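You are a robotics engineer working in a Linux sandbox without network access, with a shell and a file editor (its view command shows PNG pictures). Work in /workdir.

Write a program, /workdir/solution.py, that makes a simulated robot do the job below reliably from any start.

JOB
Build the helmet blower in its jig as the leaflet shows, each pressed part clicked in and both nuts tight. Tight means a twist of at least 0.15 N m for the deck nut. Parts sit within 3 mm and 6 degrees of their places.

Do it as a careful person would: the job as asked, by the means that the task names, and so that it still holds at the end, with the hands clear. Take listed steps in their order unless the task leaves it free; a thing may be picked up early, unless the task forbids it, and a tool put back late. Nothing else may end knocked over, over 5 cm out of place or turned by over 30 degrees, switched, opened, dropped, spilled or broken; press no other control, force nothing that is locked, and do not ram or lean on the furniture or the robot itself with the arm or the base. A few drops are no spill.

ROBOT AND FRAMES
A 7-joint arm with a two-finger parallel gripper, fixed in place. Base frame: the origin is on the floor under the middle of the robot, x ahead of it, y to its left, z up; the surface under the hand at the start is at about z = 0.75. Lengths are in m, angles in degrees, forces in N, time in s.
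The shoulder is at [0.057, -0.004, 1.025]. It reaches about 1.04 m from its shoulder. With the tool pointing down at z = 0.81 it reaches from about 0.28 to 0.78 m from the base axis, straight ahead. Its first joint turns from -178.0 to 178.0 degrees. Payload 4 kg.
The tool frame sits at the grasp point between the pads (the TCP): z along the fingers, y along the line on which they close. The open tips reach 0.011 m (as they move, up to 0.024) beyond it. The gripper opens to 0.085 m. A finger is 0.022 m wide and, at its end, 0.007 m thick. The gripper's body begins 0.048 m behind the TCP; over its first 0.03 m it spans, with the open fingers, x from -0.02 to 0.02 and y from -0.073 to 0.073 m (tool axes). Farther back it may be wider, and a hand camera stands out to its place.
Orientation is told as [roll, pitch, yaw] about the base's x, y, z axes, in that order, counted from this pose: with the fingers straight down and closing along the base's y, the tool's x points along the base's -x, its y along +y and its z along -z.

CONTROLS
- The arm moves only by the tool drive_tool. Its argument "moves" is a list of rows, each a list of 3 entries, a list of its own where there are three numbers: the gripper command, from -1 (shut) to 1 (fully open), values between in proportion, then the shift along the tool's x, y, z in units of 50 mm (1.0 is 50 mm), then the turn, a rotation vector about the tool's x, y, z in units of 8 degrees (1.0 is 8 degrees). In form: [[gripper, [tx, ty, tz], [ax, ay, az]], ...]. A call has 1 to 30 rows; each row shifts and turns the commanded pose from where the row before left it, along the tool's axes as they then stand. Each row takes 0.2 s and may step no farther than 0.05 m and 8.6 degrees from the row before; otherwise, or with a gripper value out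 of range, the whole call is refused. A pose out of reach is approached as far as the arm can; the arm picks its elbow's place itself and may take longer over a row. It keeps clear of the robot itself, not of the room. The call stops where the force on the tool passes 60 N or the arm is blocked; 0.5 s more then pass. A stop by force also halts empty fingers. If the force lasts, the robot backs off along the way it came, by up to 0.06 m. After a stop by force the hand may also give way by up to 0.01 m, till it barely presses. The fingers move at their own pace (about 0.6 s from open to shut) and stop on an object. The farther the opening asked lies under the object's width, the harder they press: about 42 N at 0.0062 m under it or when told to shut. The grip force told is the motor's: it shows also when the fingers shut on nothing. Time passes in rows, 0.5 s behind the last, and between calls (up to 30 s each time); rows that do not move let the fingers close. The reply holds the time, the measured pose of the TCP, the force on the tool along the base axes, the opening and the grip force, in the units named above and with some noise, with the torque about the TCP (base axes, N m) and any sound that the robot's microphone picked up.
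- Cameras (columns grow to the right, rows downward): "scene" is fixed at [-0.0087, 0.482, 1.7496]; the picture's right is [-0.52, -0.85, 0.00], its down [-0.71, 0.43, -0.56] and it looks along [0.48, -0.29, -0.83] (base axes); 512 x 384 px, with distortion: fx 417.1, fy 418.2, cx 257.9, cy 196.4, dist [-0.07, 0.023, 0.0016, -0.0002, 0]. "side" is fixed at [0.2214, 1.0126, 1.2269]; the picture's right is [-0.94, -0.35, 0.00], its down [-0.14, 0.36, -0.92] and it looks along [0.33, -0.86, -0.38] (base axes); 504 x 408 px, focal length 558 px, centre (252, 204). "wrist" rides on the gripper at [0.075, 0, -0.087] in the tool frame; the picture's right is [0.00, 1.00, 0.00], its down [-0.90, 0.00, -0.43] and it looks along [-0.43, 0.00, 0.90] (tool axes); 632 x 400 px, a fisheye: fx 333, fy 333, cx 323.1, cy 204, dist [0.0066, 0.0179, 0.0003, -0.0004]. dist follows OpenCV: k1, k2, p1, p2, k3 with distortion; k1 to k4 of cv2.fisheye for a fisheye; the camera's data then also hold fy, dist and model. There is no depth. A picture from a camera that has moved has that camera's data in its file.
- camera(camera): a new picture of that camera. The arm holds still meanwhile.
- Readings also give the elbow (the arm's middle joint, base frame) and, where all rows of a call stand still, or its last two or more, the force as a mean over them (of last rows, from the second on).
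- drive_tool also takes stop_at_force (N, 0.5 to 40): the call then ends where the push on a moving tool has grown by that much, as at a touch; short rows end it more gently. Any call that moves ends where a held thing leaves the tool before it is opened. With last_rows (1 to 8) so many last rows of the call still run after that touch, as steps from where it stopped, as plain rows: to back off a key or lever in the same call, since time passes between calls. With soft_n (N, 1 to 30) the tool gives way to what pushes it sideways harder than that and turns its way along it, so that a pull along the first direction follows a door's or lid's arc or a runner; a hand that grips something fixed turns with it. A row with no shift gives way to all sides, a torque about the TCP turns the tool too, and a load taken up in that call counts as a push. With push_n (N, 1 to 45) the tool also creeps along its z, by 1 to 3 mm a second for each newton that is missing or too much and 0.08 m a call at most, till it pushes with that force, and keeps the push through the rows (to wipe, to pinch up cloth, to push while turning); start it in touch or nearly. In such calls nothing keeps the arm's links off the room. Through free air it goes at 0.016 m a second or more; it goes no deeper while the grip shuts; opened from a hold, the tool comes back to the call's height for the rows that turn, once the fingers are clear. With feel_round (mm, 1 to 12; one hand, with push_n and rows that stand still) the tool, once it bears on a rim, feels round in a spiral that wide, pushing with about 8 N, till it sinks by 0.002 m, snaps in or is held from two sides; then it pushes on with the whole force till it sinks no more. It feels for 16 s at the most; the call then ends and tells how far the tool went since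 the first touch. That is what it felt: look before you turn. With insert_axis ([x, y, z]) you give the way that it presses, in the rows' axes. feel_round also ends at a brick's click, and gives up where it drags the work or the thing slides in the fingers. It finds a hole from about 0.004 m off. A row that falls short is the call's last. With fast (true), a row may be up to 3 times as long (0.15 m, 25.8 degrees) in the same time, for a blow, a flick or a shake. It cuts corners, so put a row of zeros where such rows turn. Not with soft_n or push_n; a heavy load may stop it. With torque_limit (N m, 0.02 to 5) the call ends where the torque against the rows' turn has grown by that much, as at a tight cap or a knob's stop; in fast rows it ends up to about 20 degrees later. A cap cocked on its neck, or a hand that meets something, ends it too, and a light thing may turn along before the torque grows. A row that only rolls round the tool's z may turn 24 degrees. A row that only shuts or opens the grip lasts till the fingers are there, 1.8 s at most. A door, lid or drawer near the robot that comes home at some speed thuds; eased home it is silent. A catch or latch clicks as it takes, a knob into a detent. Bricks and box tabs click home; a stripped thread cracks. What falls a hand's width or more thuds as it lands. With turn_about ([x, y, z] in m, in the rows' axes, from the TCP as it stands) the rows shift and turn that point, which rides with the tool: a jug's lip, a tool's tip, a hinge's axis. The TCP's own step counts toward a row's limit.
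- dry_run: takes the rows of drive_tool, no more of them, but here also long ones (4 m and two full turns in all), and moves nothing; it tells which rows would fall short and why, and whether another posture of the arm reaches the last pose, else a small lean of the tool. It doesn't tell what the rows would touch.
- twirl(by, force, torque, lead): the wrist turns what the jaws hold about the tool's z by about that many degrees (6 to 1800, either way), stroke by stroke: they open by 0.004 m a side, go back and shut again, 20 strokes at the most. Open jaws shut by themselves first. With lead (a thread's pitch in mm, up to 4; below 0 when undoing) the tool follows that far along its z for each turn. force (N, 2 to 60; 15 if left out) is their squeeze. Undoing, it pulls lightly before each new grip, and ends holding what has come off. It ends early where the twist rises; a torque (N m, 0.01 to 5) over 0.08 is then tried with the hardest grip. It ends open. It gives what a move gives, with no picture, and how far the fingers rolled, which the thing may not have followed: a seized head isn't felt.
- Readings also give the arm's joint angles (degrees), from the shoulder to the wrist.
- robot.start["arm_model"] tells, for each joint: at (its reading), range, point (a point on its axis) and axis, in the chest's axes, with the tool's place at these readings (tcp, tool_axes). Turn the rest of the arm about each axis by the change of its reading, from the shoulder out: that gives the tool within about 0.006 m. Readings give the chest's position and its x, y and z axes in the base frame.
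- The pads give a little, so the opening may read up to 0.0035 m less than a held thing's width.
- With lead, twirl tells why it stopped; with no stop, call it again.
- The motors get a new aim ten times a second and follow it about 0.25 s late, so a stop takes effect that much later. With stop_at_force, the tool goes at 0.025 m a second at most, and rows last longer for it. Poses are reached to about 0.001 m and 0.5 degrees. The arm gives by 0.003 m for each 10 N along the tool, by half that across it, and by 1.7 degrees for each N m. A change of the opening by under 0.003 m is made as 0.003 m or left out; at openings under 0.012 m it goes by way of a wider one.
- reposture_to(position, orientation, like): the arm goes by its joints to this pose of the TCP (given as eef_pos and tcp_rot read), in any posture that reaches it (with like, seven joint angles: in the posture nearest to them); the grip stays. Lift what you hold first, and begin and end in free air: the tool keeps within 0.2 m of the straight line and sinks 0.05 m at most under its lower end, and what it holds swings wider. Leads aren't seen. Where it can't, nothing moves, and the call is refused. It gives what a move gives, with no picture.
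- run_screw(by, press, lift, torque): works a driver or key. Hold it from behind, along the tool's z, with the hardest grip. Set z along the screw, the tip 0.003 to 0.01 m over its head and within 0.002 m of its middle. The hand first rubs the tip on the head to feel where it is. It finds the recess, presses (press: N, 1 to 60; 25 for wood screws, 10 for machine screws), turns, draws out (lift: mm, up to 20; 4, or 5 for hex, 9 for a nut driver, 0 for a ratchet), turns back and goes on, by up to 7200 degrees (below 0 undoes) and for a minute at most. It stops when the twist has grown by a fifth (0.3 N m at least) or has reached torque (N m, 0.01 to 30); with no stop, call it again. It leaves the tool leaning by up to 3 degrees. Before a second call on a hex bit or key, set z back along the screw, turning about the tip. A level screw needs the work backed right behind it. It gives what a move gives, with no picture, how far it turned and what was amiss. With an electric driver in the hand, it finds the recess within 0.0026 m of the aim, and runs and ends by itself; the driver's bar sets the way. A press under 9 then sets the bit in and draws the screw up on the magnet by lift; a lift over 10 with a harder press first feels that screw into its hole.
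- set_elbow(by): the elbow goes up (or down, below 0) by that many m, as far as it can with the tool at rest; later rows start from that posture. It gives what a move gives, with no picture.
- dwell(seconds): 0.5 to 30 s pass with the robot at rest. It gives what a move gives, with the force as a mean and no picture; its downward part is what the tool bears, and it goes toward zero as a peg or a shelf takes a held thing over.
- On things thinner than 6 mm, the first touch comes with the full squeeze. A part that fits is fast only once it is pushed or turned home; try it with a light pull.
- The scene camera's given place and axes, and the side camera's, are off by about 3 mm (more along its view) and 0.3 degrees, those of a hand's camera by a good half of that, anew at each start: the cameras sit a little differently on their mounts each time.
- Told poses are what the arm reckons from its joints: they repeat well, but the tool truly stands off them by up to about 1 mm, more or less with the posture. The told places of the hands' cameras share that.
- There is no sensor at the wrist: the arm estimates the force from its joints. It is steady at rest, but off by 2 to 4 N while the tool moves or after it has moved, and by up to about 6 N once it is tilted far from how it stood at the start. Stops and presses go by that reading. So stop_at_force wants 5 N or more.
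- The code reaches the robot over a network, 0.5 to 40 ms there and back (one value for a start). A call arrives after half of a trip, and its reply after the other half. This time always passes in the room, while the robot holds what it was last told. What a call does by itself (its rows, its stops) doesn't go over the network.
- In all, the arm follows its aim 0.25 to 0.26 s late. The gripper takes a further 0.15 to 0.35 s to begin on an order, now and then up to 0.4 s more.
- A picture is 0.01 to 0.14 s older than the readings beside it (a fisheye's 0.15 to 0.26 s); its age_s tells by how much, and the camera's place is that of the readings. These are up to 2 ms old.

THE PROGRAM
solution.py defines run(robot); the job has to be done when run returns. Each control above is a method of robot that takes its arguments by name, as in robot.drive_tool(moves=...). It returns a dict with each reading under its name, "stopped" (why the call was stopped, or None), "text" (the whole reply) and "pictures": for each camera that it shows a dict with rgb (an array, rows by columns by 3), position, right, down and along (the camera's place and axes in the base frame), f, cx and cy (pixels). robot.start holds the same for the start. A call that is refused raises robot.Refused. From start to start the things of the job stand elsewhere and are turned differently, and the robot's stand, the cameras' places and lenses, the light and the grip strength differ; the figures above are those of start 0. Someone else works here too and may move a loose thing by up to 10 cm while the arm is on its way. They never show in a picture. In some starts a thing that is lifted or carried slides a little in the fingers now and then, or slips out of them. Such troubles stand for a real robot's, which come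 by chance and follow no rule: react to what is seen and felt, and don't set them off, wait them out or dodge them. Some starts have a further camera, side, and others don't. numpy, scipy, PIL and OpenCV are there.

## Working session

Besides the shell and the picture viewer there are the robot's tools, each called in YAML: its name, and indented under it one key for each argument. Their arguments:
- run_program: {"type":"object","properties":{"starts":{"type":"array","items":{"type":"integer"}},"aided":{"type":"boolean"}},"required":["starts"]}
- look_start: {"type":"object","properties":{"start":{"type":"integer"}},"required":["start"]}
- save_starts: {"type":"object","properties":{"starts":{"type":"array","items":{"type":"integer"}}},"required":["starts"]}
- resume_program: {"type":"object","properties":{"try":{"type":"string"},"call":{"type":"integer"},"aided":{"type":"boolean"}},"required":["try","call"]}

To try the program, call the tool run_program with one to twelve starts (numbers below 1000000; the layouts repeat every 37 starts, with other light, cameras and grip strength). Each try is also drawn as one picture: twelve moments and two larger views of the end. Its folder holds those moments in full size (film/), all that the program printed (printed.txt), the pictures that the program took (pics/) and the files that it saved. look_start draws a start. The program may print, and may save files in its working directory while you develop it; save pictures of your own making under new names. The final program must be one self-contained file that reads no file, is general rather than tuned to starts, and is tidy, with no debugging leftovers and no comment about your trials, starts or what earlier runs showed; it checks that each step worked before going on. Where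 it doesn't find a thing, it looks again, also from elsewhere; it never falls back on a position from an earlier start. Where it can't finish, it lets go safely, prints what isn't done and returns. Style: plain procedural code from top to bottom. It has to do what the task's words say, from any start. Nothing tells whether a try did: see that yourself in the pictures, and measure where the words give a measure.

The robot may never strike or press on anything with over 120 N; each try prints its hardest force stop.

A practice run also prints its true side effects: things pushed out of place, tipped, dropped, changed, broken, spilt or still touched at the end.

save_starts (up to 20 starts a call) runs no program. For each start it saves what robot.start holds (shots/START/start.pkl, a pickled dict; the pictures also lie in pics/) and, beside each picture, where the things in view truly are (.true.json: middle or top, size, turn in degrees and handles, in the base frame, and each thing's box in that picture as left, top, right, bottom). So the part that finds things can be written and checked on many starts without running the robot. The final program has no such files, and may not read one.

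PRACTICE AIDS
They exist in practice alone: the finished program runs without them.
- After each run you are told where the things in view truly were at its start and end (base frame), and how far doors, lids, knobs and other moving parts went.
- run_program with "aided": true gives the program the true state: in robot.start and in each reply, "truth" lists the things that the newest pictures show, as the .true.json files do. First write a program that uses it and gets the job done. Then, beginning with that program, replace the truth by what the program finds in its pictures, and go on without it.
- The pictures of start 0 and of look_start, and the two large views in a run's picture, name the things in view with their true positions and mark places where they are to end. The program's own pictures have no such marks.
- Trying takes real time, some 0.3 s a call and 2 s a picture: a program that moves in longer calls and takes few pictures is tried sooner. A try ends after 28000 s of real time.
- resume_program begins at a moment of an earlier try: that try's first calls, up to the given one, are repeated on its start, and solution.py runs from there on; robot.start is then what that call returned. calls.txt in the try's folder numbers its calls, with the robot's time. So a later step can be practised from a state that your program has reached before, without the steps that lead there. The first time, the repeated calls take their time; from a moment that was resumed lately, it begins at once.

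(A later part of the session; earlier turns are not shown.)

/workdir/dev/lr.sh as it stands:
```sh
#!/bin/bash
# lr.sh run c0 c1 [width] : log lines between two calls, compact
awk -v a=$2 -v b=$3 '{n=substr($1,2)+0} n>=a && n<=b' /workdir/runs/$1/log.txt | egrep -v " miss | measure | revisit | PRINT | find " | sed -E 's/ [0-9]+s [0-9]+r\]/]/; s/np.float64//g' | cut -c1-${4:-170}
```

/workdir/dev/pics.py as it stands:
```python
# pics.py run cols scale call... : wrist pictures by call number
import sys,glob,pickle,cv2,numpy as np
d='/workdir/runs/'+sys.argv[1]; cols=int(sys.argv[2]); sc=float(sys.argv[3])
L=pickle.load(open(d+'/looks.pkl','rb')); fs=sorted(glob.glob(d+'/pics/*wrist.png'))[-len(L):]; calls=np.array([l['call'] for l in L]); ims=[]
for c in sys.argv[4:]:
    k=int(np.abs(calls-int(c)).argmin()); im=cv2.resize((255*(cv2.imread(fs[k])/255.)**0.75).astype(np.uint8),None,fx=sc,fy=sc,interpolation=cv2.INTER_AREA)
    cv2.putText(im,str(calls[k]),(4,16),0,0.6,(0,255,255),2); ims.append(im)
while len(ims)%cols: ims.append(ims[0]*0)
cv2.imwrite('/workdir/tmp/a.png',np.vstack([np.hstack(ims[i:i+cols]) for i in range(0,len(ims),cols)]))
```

```bash
cd /workdir; awk '{n=substr($1,2)+0} n>=434 && n<=460' runs/014_start92/log.txt | cut -c1-200 | head -20; awk '$1>=435 && $1<=446' runs/014_start92/calls_full.txt | cut -c1-330; echo; awk '{n=substr($1,2)+0} n>=185 && n<=206' runs/014_start86/log.txt | cut -c1-220;  awk '{n=substr($1,2)+0} n>=420 && n<=448' runs/014_start91/log.txt | cut -c1-220; echo; dev/lr.sh 014_start105 790 852 200 | head -30
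```

```text
[434 866s 1628r] measure 0.41(446.3,31.1,-1.1 yaw35.5 tilt10.6) 0.48(446.3,31.1,-1.1 yaw35.4 tilt10.5)
[434 866s 1628r] inspect guard 0.48 (446.3,31.1,-1.1 yaw35.4 tilt10.5) moved [0.5 -0.7 0.2 -0.5 0.1 -0.7] T(-2.0,-1.1,-0.2 z[0.747, 0.798] tilt11 yaw34.0)
[439 878s 1644r] miss [-2.2 0.7 -2.9 -0.8 -0.1 0.0] [-1.6, 0.1, 1.3]
[441 880s 1647r] miss [-1.4 0.2 -2.9 -0.3 0.2 0.1] [-2.9, -0.3, 4.4]
[443 882s 1651r] miss [-1.3 1.2 -2.5 -0.3 0.1 0.0] [-4.5, -2.3, 8.2]
[443 882s 1651r] PRINT Trying again: the arm did not get where it was sent
[443 882s 1651r] TROUBLE the arm did not get where it was sent None
[446 885s 1656r] miss [4.1 -0.9 8.1 1.6 -0.1 -0.4] [-0.5, -0.7, -3.3]
[452 895s 1667r] measure 0.38(445.9,31.2,-1.1 yaw35.2 tilt10.6) 0.45(446.0,31.1,-1.1 yaw35.2 tilt10.4)
[452 895s 1667r] inspect guard 0.45 (446.0,31.1,-1.1 yaw35.2 tilt10.4) moved [-0.3 0.3 -0.0 0.1 -0.2 -0.2] T(-2.0,-0.7,-0.1 z[0.747, 0.798] tilt11 yaw34.0)
[457 905s 1678r] measure 0.59(267.2,-33.5,7.2 yaw42.5 tilt90.6) 0.72(267.2,-33.6,6.8 yaw42.6 tilt90.0)
[457 905s 1678r] inspect cutout 0.72 (267.2,-33.6,6.8 yaw42.6 tilt90.0) moved [-0.1 -0.2 0.3 0.2 -0.7 -0.9] T(-1.1,-1.6,-0.1 z[0.756, 0.77] tilt90 yaw-138.0)
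[457 905s 1680r] plan guard bench c2.7 w57 tipz8.6 m5/5 lean12/22 wrist-47/-2 to(480.0,-230.0,-6.0 yaw58.5 tilt0.0)
[459 912s 1687r] hover 0.55 [0.1 -0.2 0.0 -0.0 0.0 0.1] T(-2.1,-0.9,-0.1 z[0.747, 0.798] tilt11 yaw34.0)
435 drive_tool {'moves': 3} 868.1 [0.5344, -0.5066, 0.8236] [-27.9, 0.2, 42.7] [-0.4, -2.7, -1.2] [0.04, -0.16, 0.46] 0.0605 0.2 [-30.1, 50.7, 30.0, 84.1, -49.7, 28.3, -52.5] | mean force: [-0.41, -2.61, -1.23]
436 drive_tool {'moves': 15} 871.8 [0.4947, -0.352, 0.8207] [0.0, 0.0, 80.5] [-0.7, -0.3, -2.7] [-0.09, -0.01, 0.25] 0.0605 0.1 [-21.8, 49.2, 32.1, 80.4, -28.2, 58.5, -39.8] | mean force: [-0.81, -0.41, -3.06]
437 camera {'camera': 'wrist'}  | taken
438 drive_tool {'moves': 21} 876.5 [0.4902, -0.3651, 0.8235] [0.8, -0.1, -129.5] [-1.7, 0.0, 1.5] [-0.31, -0.28, -0.05] 0.0605 0.3 [-44.3, 46.7, -7.2, 79.0, 6.7, 53.9, 86.0] | mean force: [-1.88, 0.09, 1.68]
439 drive_tool {'moves': 2} 877.5 [0.4902, -0.365, 0.8234] [0.8, -0.1, -129.5] [-1.6, 0.1, 1.3] [-0.3, -0.25, -0.02] 0.0605 0.6 [-44.3, 46.7, -7.2, 79.0, 6.7, 54.0, 86.0] | mean force: [-1.7, 0.09, 1.37]
440 drive_tool {'moves': 3} 878.6 [0.4903, -0.3642, 0.8236] [0.4, 0.2, -129.6] [-3.0, -0.3, 4.7] [-0.33, -0.38, -0.02] 0.0609 0.8 [-44.6, 46.9, -7.4, 78.6, 6.4, 54.6, 86.2] | mean force: [-3.09, -0.43, 4.97]
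441 drive_tool {'moves': 2} 879.5 [0.4903, -0.3641, 0.8234] [0.3, 0.2, -129.6] [-2.9, -0.3, 4.4] [-0.35, -0.37, -0.01] 0.0609 1.3 [-44.5, 46.9, -7.4, 78.5, 6.4, 54.6, 86.2] | mean force: [-2.91, -0.33, 4.53]
442 drive_tool {'moves': 3} 880.6 [0.491, -0.3647, 0.8231] [0.4, 0.1, -129.5] [-4.7, -2.3, 8.6] [-0.33, -0.57, -0.2] 0.0609 1.9 [-44.5, 47.0, -7.4, 78.4, 6.5, 54.6, 86.2] | mean force: [-4.78, -2.4, 8.86]
443 drive_tool {'moves': 2} 881.5 [0.4911, -0.3646, 0.823] [0.3, 0.1, -129.5] [-4.5, -2.3, 8.2] [-0.32, -0.54, -0.19] 0.0609 1.9 [-44.4, 47.1, -7.4, 78.3, 6.5, 54.7, 86.2] | mean force: [-4.64, -2.29, 8.28]
444 drive_tool {'moves': 3} 882.6 [0.4913, -0.3645, 0.8228] [0.3, 0.1, -129.5] [-4.3, -2.3, 7.8] [-0.32, -0.53, -0.19] 0.0609 1.5 [-44.4, 47.1, -7.4, 78.3, 6.5, 54.7, 86.2] | mean force: [-4.37, -2.31, 7.98]
445 drive_tool {'moves': 6} 884.4 [0.4929, -0.361, 0.8754] [-1.2, 0.0, -129.1] [-0.6, -0.8, -3.3] [0.0, 0.08, -0.12] 0.0605 0.1 [-44.1, 44.2, -7.9, 73.3, 6.1, 64.1, 86.6] | 
446 drive_tool {'moves': 2} 885.3 [0.4931, -0.3609, 0.8749] [-1.3, 0.0, -129.1] [-0.5, -0.7, -3.3] [-0.02, 0.07, -0.09] 0.0605 0.0 [-44.1, 44.2, -7.9, 73.3, 6.1, 64.1, 86.6] | mean force: [-0.44, -0.67, -3.33]

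[190 389s 821r] measure 0.48(265.2,4.8,11.3 yaw27.3 tilt84.4) 0.40(264.7,4.3,11.4 yaw28.1 tilt90.0)
[190 389s 821r] measure 0.48(265.2,4.8,11.3 yaw27.3 tilt84.3) 0.40(264.7,4.3,11.4 yaw28.1 tilt90.0)
[190 389s 821r] inspect timer wheel 0.48 (265.2,4.8,11.3 yaw27.3 tilt84.3) moved [0.0 -0.3 0.1 -0.3 -0.3 -0.4] T(-0.4,-2.0,1.3 z[0.752, 0.783] tilt86 yaw172.0)
[190 389s 823r] plan timer wheel topple c3.9 w23 tipz10.2 m5/5 lean6/55 wrist-32/43 to(299.7,-233.9,0.5 yaw84.7 tilt35.0)
[193 401s 838r] hover 0.0 [0.0 0.0 0.0 0.0 0.0 0.0] T(-0.4,-2.0,1.3 z[0.752, 0.783] tilt86 yaw172.0)
[193 401s 838r] PRINT Trying again: the timer wheel is no longer where it was
[193 401s 838r] TROUBLE the timer wheel is no longer where it was None
[204 423s 874r] measure 0.53(265.2,5.0,11.3 yaw26.7 tilt85.1) 0.47(264.7,4.6,11.4 yaw27.3 tilt90.0)
[204 423s 874r] measure 0.53(265.2,5.0,11.3 yaw26.7 tilt85.1) 0.47(264.7,4.6,11.4 yaw27.3 tilt90.0)
[204 423s 874r] inspect timer wheel 0.53 (265.2,5.0,11.3 yaw26.7 tilt85.1) moved [-0.0 0.1 0.0 0.6 0.7 -0.0] T(-0.3,-2.1,1.3 z[0.752, 0.783] tilt86 yaw172.0)
[204 423s 876r] plan timer wheel topple c3.9 w23 tipz10.2 m5/5 lean5/55 wrist-33/43 to(299.7,-233.9,0.5 yaw84.7 tilt35.0)
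[206 431s 887r] hover 0.0 [0.0 0.0 0.0 0.0 0.0 0.0] T(-0.3,-2.1,1.3 z[0.752, 0.783] tilt86 yaw172.0)
[206 431s 887r] PRINT Trying again: the timer wheel is no longer where it was
[206 431s 887r] TROUBLE the timer wheel is no longer where it was None
[423 831s 1542r] measure 0.38(125.3,127.1,23.0 yaw-78.2 tilt90.2) 0.46(125.2,127.2,22.3 yaw-78.3 tilt90.0) 0.23(125.5,124.2,14.2 yaw-76.5 tilt54.8)
[423 831s 1543r] measure 0.38(125.3,127.0,23.0 yaw-78.2 tilt90.1) 0.45(125.2,127.1,22.3 yaw-78.1 tilt90.0) 0.23(125.8,124.4,14.2 yaw-76.8 tilt54.7)
[423 831s 1543r] inspect guard 0.46 (125.2,127.2,22.3 yaw-78.3 tilt90.0) moved [-0.6 0.7 -0.6 0.3 0.4 1.2] T(0.7,1.6,-0.4 z[0.738, 0.819] tilt90 yaw57.0)
[423 831s 1543r] MISSED fan 0.3 (202.3,-42.1,0.2 yaw46.8 tilt0.3) T(0.8,0.1,0.2 z[0.756, 0.778] tilt0 yaw117.0)
[428 848s 1564r] measure 0.52(202.4,-42.2,0.8 yaw46.8 tilt0.2) 0.56(202.3,-42.1,0.0 yaw46.6 tilt0.0)
[428 848s 1564r] inspect fan 0.56 (202.3,-42.1,0.0 yaw46.6 tilt0.0) moved [0.0 -0.0 -0.2 -0.3 0.1 -0.3] T(0.9,0.1,0.1 z[0.756, 0.778] tilt0 yaw117.0)
[428 848s 1568r] plan guard topple c3.0 w57 tipz8.1 m5/5 lean28/22 wrist32/-1 to(64.9,-159.4,9.8 yaw-111.5 tilt40.0)
[430 858s 1582r] hover 0.42 [0.0 0.4 0.1 0.1 -0.0 0.0] T(0.5,1.3,-0.4 z[0.738, 0.819] tilt90 yaw57.0)
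[432 860s 1586r] PRINT Trying again: the fingers met something on the way down to the guard
[432 860s 1586r] TROUBLE the fingers met something on the way down to the guard stopped in row 6: the force on the tool changed by as much as was asked; the commanded pose now lies on the row's line, as far along as the 
[444 886s 1641r] measure 0.39(125.3,127.1,22.7 yaw-78.3 tilt90.2) 0.48(125.2,127.1,22.3 yaw-78.2 tilt90.0) 0.21(125.6,124.7,14.2 yaw-76.4 tilt54.8)
[444 886s 1642r] measure 0.39(125.3,127.1,22.7 yaw-78.3 tilt90.2) 0.48(125.2,127.1,22.3 yaw-78.2 tilt90.0) 0.21(125.6,124.7,14.2 yaw-76.4 tilt54.9)
[444 886s 1642r] inspect guard 0.48 (125.2,127.1,22.3 yaw-78.2 tilt90.0) moved [-0.0 -0.3 0.1 -0.0 0.0 -0.4] T(0.6,1.6,-0.4 z[0.738, 0.819] tilt90 yaw57.0)
[444 886s 1645r] plan guard topple c3.0 w57 tipz8.1 m5/5 lean28/22 wrist32/-1 to(64.9,-159.4,9.8 yaw-112.1 tilt40.0)
[446 902s 1657r] hover 0.45 [0.0 0.5 0.0 0.1 -0.0 0.0] T(0.3,1.3,-0.4 z[0.738, 0.819] tilt90 yaw57.0)
[448 905s 1663r] PRINT Trying again: the fingers met something on the way down to the guard
[448 905s 1663r] TROUBLE the fingers met something on the way down to the guard stopped in row 7: the force on the tool changed by as much as was asked; the commanded pose now lies on the row's line, as far along as the 

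[790] entered 7.9 of 9.0 [0.2 0.6 -7.9 -0.1 -0.2 -0.2] [2.1, -2.1, 2.3] False T(0.5,-1.0,-0.0 z[0.826, 0.838] tilt0 yaw-103.0)
[791] leaned 7.1 [0.8, -0.9, 7.6] False
[796] host 0.75 [-1.2 0.6 0.1 -0.0 0.0 0.2]
[797] lined [0.5 0.4 0.0 -0.0 -0.1 0.3] T(0.9,-0.5,0.5 z[0.832, 0.844] tilt0 yaw-103.0)
[798] entered 8.0 of 9.0 [-0.1 0.2 -8.0 -0.1 -0.2 -0.2] [2.4, -0.7, 3.2] False T(0.3,-0.7,-0.0 z[0.826, 0.838] tilt0 yaw-103.0)
[799] leaned 7.4 [1.7, 0.6, 9.0] False
[804] host 0.71 [-0.9 0.5 0.1 -0.0 0.0 0.2]
[805] lined [0.2 0.3 0.0 -0.1 0.0 -0.2] T(0.4,-0.8,-0.8 z[0.833, 0.845] tilt0 yaw-103.0)
[806] entered 7.5 of 9.0 [-0.1 0.5 -7.5 -0.3 -0.5 -0.2] [1.5, -1.4, 1.9] False T(0.1,-0.2,-0.4 z[0.826, 0.838] tilt1 yaw-103.0)
[807] leaned 7.2 [0.2, 0.7, 8.1] False
[809] TROUBLE the left nut does not go in None
[813] put -0.2 [1.1, -1.4, 1.2] True T(0.1,-2.9,0.0 z[0.75, 0.762] tilt0 yaw137.0)
[820] inspect left nut 0.61 (178.1,-170.6,-6.0 yaw-90.0 tilt0.0) moved [0.6 -1.9 0.0 0.0 0.0 0.0] T(0.0,-1.1,0.0 z[0.75, 0.762] tilt0 yaw137.0)
[820] plan left nut seat c3.0 w22 tipz4.0 m5/5 lean0/0 wrist5/77
[822] hover 0.52 [0.1 0.2 -0.0 0.0 0.0 0.0] T(-0.2,-1.1,0.0 z[0.75, 0.762] tilt0 yaw137.0)
[825] grip 21.2 of 22.0 40.4 [-0.6 -0.2 0.5 0.3 0.1 -0.1]
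[830] host 0.75 [-1.0 0.4 0.1 -0.0 0.0 0.1]
[831] lined [-0.9 0.8 -0.0 0.1 -0.2 0.4] T(-0.3,-0.6,0.2 z[0.833, 0.845] tilt0 yaw-120.0)
[832] entered 8.6 of 9.0 [0.2 0.5 -8.6 -0.1 -0.2 0.3] [2.8, -0.6, 0.8] False T(0.5,-0.9,0.6 z[0.826, 0.838] tilt0 yaw-134.0)
[833] leaned 7.6 [1.5, 0.8, 6.8] False
[835] felt 6.9 [-1.1 0.2 -6.9 -0.9 -1.5 -1.9] ['chest position: [0.0001, 0.0003, 1.0247]', 'chest axes: [[1.0, 0.0, -0.0002], [0.0, 1.0, -0.0002], [0.0002, 0.0002, 1.0]]'] False T(-0.1,-0.8,-0.1 z[0.8
[842] host 0.57 [0.3 -0.1 0.1 -0.0 0.0 0.4]
[843] lined [0.2 -0.1 0.0 0.1 0.1 0.3] T(-0.2,-0.6,0.5 z[0.834, 0.847] tilt2 yaw-128.0)
[844] entered 8.5 of 9.0 [0.7 -0.4 -8.5 0.1 0.1 -0.3] [1.1, -1.4, 2.8] False T(0.0,-0.1,0.5 z[0.826, 0.839] tilt2 yaw-128.0)
[845] leaned 8.0 [-0.3, -0.5, 7.8] False
[847] felt 6.8 [-0.1 -0.9 -6.8 -0.9 -1.4 -0.6] ['chest position: [0.0, 0.0003, 1.0247]', 'chest axes: [[1.0, 0.0, 0.0], [0.0, 1.0, -0.0002], [0.0, 0.0002, 1.0]]'] False T(-0.1,-0.7,0.8 z[0.824, 0.837]
[852] STUCK end of practice
```

```bash
cd /workdir; for r in runs/012_* runs/014_*; do echo -n "${r#runs/}: "; egrep "entered .* of 9.0|leaned|felt|CHECKPOINT|shut 0 |twist|poked" $r/log.txt | awk '/CHECKPOINT/{on=($0 ~ /nut/); if(on) printf " | "; next} on&&/entered|leaned|felt/{printf "%s%s ", substr($4,1,1), $5} on&&/poked/{printf "P%s ",$6}'; echo; done; cat dev/w_drop.py | head -60
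```

```text
012_start44:  | e10.1 l10.0 f3.6 P-1.7  | e8.2 l8.1 f6.0 P-1.7 
012_start51:  | e6.9  | 
012_start53:  | e6.0 P-0.8  | e5.8 P-0.7 
012_start54:  | e5.8 P-0.3  | e4.4 P-0.4 
012_start55:  | e6.1 P-1.1  | e5.4 P-1.1 
012_start57:  | e5.6 P-1.2  | e6.1 P-1.1 
012_start58:  | e10.1 l8.6 f4.1 P-1.0  | e6.1 P-1.1 
012_start60:  | e9.6 l9.6 f4.8 P-0.4  | e5.5 P-0.1 
012_start61:  | e5.4 P-1.0  | e6.1 P-1.0 
012_start62:  | e5.5 P-1.0  | e5.5 P-1.0 
012_start64:  | e9.9 l9.8 f5.4 P-1.2  | e9.8 l5.8 P-1.2 
012_start65:  | e5.9 P-0.7  | e6.1 P-0.4 
014_start105:  | e9.3 l9.2 f5.0  | e7.9 l7.1 e8.0 l7.4 e7.5 l7.2 e8.6 l7.6 f6.9 e8.5 l8.0 f6.8 
014_start107: 
014_start108: 
014_start109: 
014_start110:  | 
014_start85: 
014_start86:  | e9.7 l9.7 f4.0 
014_start87: 
014_start88: 
014_start91:  |  | e6.0 
014_start92:  | e9.7 l9.6 f4.2 
014_start94: 
# dev: practises the recovery by opening the fingers on the way
_insert=insert; DROPPED=set(); BUDGET=2700
class Skip(Exception): pass
def insert(part):
    if part.name in DROPPED:
        if part.kind=='wheel' and not named('timer').fixed: put_back(); raise Skip()
        return _insert(part)
    DROPPED.add(part.name)
    path=path_through(way_to(raised(tool_for(S.plan.P),part.approach),0.0),0.045)[:22]
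    far=np.array([norm(T[:2,3]-S.jig[:2,3]) for T in path]); moving=np.r_[False,np.abs(np.diff(far))>0.003]
    c=np.flatnonzero((far<0.14)&(moving|(RNG.random()<0.25))) if RNG.random()<0.8 else np.arange(1,len(path))
    k=int(RNG.choice(c)) if len(c) else len(path)-1
    path=(path+[path[-1]]*6)[:k+3]; path+=[path[-1]]*3
    rows=[row(inv(a)@b) for a,b in zip([S.aim]+path,path)]
    for r in rows[max(0,k-1):]: r[0]=min(1.0,r[0]+0.4)
    r=take_reading(S.robot.drive_tool(moves=rows)); S.aim=S.tool
    log('DROP',part.name,'at',brief(path[k]),'end',brief(S.tool),r['stopped'],heard())
    move(within_reach(raised(S.aim,0.03)))
    S.grip_width=1.0
    raise Trouble('dropped on purpose')
def put_back():
    free_the_hand()
def screw_down(part): pass
def build():
    global RNG
    seed=int(abs(S.robot.start['eef_pos'][0])*1e4+abs(S.robot.start['eef_pos'][1])*1e4); RNG=np.random.default_rng(seed)
    late=STAGE(seed); log('STAGE',late)
    names=['deck','right nut','timer wheel','heater ring','duct','guard','prop 1','prop 2','left nut'] if late else ['motor','fan','right filter','timer','cutout','left filter','deck']
    for name in names:
        if time.time()-T0>BUDGET: break
        part=named(name); checkpoint(part)
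        if name=='deck' and late and RNG.random()<0.6: DROPPED.add(name)
        if late and name in ('right nut','timer wheel') and RNG.random()<0.4: continue
        try: fit_part(part)
        except Skip: pass
        except Stuck as e:
            log('STUCK',e)
            if name=='deck' or not late: break
            free_the_hand()
        if name=='deck' and late: remember_the_deck()
    raise Stuck('end of practice')
def STAGE(seed): return seed%2==1
def print(*a): log('PRINT',*a)
```

```bash
cd /workdir; grep -h "nut" runs/01[34]_*/log.txt | grep -o "tilt[0-9]* yaw" | sort | uniq -c; grep -h "inspect \(cutout\|duct\|heater\|.*filter\)" runs/01[234]_*/log.txt | sed -E 's/.*inspect ([a-z ]*) .* (tilt[0-9]*) yaw.*/\1 \2/' | sed 's/right //; s/left //' | sort | uniq -c | awk '$NF!="tilt0" && $NF!="tilt90"' | head -30; dev/lr.sh 014_start105 750 792 220; awk '$1>=789 && $1<=793' runs/014_start105/calls_full.txt | cut -c1-330
```

```text
     35 tilt0 yaw
      1 tilt17 yaw
      1 tilt180 yaw
      1 tilt20 yaw
      1 tilt25 yaw
     41 tilt90 yaw
      1 [239 487s 1408r] inspect cutout 0.64 (300.7,-229.4,-6.0 yaw-144.9 tilt0.0) moved [-0.9 -0.1 0.0 0.0 0.0 -0.1] 
      1 [263 517s 1248r] inspect heater ring 0.59 (241.4,-171.1,-6.0 yaw94.8 tilt0.0) moved [-1.2 -1.3 0.0 0.0 -0.0 -0.0] 
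      1 [288 570s 1645r] inspect cutout 0.71 (241.3,-169.1,21.7 yaw-45.1 tilt180.0) moved [0.3 -1.6 -0.0 0.0 -0.0 0.3] 
      1 [361 697s 1290r] inspect duct 0.75 (299.5,-230.2,-6.0 yaw145.1 tilt0.0) moved [0.2 0.4 0.0 0.0 0.0 0.0] 
      1 [361 734s 1281r] inspect cutout 0.68 (420.3,-170.6,-6.0 yaw154.0 tilt0.0) moved [-0.5 0.4 -0.0 -0.0 0.0 -1.0] 
      1 [542 1158s 2069r] inspect cutout 0.58 (363.4,-169.4,-6.0 yaw9.4 tilt0.0) moved [3.5 0.0 0.0 0.0 -0.0 -0.7] 
      1 [591 1245s 2197r] inspect cutout 0.53 (362.2,-169.3,21.7 yaw131.7 tilt180.0) moved [-0.9 2.1 -0.0 -0.0 0.0 -1.6] 
      5 cutout tilt180
      1 cutout tilt35
      1 cutout tilt88
      1 cutout tilt95
      1 duct tilt180
      1 duct tilt88
      1 duct tilt93
      1 filter tilt12
      5 filter tilt180
      1 filter tilt2
      1 filter tilt20
      1 filter tilt22
      1 filter tilt63
      1 filter tilt83
      1 filter tilt95
      1 filter tilt99
      1 heater ring tilt10
      1 heater ring tilt105
      1 heater ring tilt33
      1 heater ring tilt35
      1 heater ring tilt6
      2 heater ring tilt64
[750] inspect left nut 0.5 (-433.6,27.1,0.0 yaw0.0 tilt0.0) moved [0.6 -1.0 0.1 -2.4 -0.0 0.0] T(1.2,-1.2,-0.1 z[0.756, 0.768] tilt0 yaw-102.0)
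[750] plan left nut seat c3.0 w22 tipz4.0 m5/5 lean0/0 wrist12/77
[752] hover 0.46 [0.6 0.1 -0.0 -0.0 0.0 0.0] T(0.9,-1.6,-0.1 z[0.756, 0.768] tilt0 yaw-102.0)
[755] grip 21.2 of 22.0 40.2 [-0.1 0.2 0.2 0.1 -0.1 -0.2]
[757] DROP left nut at (-433.1,27.2,213.2 yaw135.1 tilt180.0) end (-348.3,20.6,213.0 yaw141.5 tilt179.8) None []
[758] TROUBLE dropped on purpose None
[778] inspect left nut 0.54 (-434.3,28.0,0.0 yaw-0.0 tilt0.0) moved [1.3 0.0 0.5 -1.3 -0.3 -0.0] T(0.4,-1.4,-0.1 z[0.756, 0.768] tilt0 yaw-133.0)
[778] plan left nut seat c3.0 w22 tipz4.0 m5/5 lean0/0 wrist12/77
[780] hover 0.43 [-0.2 -0.2 -0.0 0.0 0.0 0.0] T(0.4,-1.2,-0.1 z[0.756, 0.768] tilt0 yaw-133.0)
[783] grip 22.0 of 22.0 40.3 [0.5 0.2 0.0 0.0 0.1 -0.3]
[788] host 0.72 [-0.9 0.5 0.1 -0.0 0.0 0.1]
[789] lined [0.4 0.0 0.0 -0.0 -0.1 0.3] T(0.4,-0.4,-0.3 z[0.833, 0.845] tilt0 yaw-103.0)
[790] entered 7.9 of 9.0 [0.2 0.6 -7.9 -0.1 -0.2 -0.2] [2.1, -2.1, 2.3] False T(0.5,-1.0,-0.0 z[0.826, 0.838] tilt0 yaw-103.0)
[791] leaned 7.1 [0.8, -0.9, 7.6] False
789 drive_tool {'moves': 2} 1585.3 [0.4219, -0.3891, 0.8609] [0.0, 0.0, -149.9] [1.7, -3.3, 0.3] [0.29, 0.4, -0.12] 0.022 40.3 [-61.6, 43.0, -25.2, 83.3, 20.0, 58.2, 61.9] | 
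790 drive_tool {'moves': 10, 'stop_at_force': 6} 1587.5 [0.422, -0.3897, 0.8542] [0.1, -0.1, -149.4] [2.1, -2.1, 2.3] [0.15, 0.75, -0.19] 0.022 40.3 [-61.4, 43.5, -24.9, 83.7, 20.4, 57.2, 62.0] | stopped in row 8: the force on the tool changed by as much as was asked; the commanded pose now lies on the row's line, as far along a
791 drive_tool {'moves': 4} 1588.8 [0.4217, -0.3896, 0.8534] [0.2, -0.5, -149.3] [0.8, -0.9, 7.6] [0.04, 0.92, -0.18] 0.022 40.2 [-61.0, 43.5, -24.7, 83.8, 20.7, 57.1, 61.7] | mean force: [0.86, -1.03, 7.42]
792 drive_tool {'moves': 4} 1590.1 [0.4219, -0.3898, 0.8539] [0.2, -0.2, -149.4] [1.9, -2.0, 3.4] [0.09, 0.78, -0.19] 0.022 40.3 [-61.3, 43.5, -24.8, 83.8, 20.4, 57.1, 62.0] | mean force: [1.87, -2.02, 3.44]
793 drive_tool {'moves': 3} 1591.2 [0.4219, -0.3896, 0.861] [0.0, 0.0, -149.4] [1.7, -1.9, 0.8] [0.13, 0.27, 0.03] 0.022 40.2 [-61.6, 43.0, -25.2, 83.2, 19.9, 58.1, 62.4] | 
```

```bash
cd /workdir; python3 dev/pics.py 014_start105 2 1 788 796 830 842
```

```text
(no output)
```

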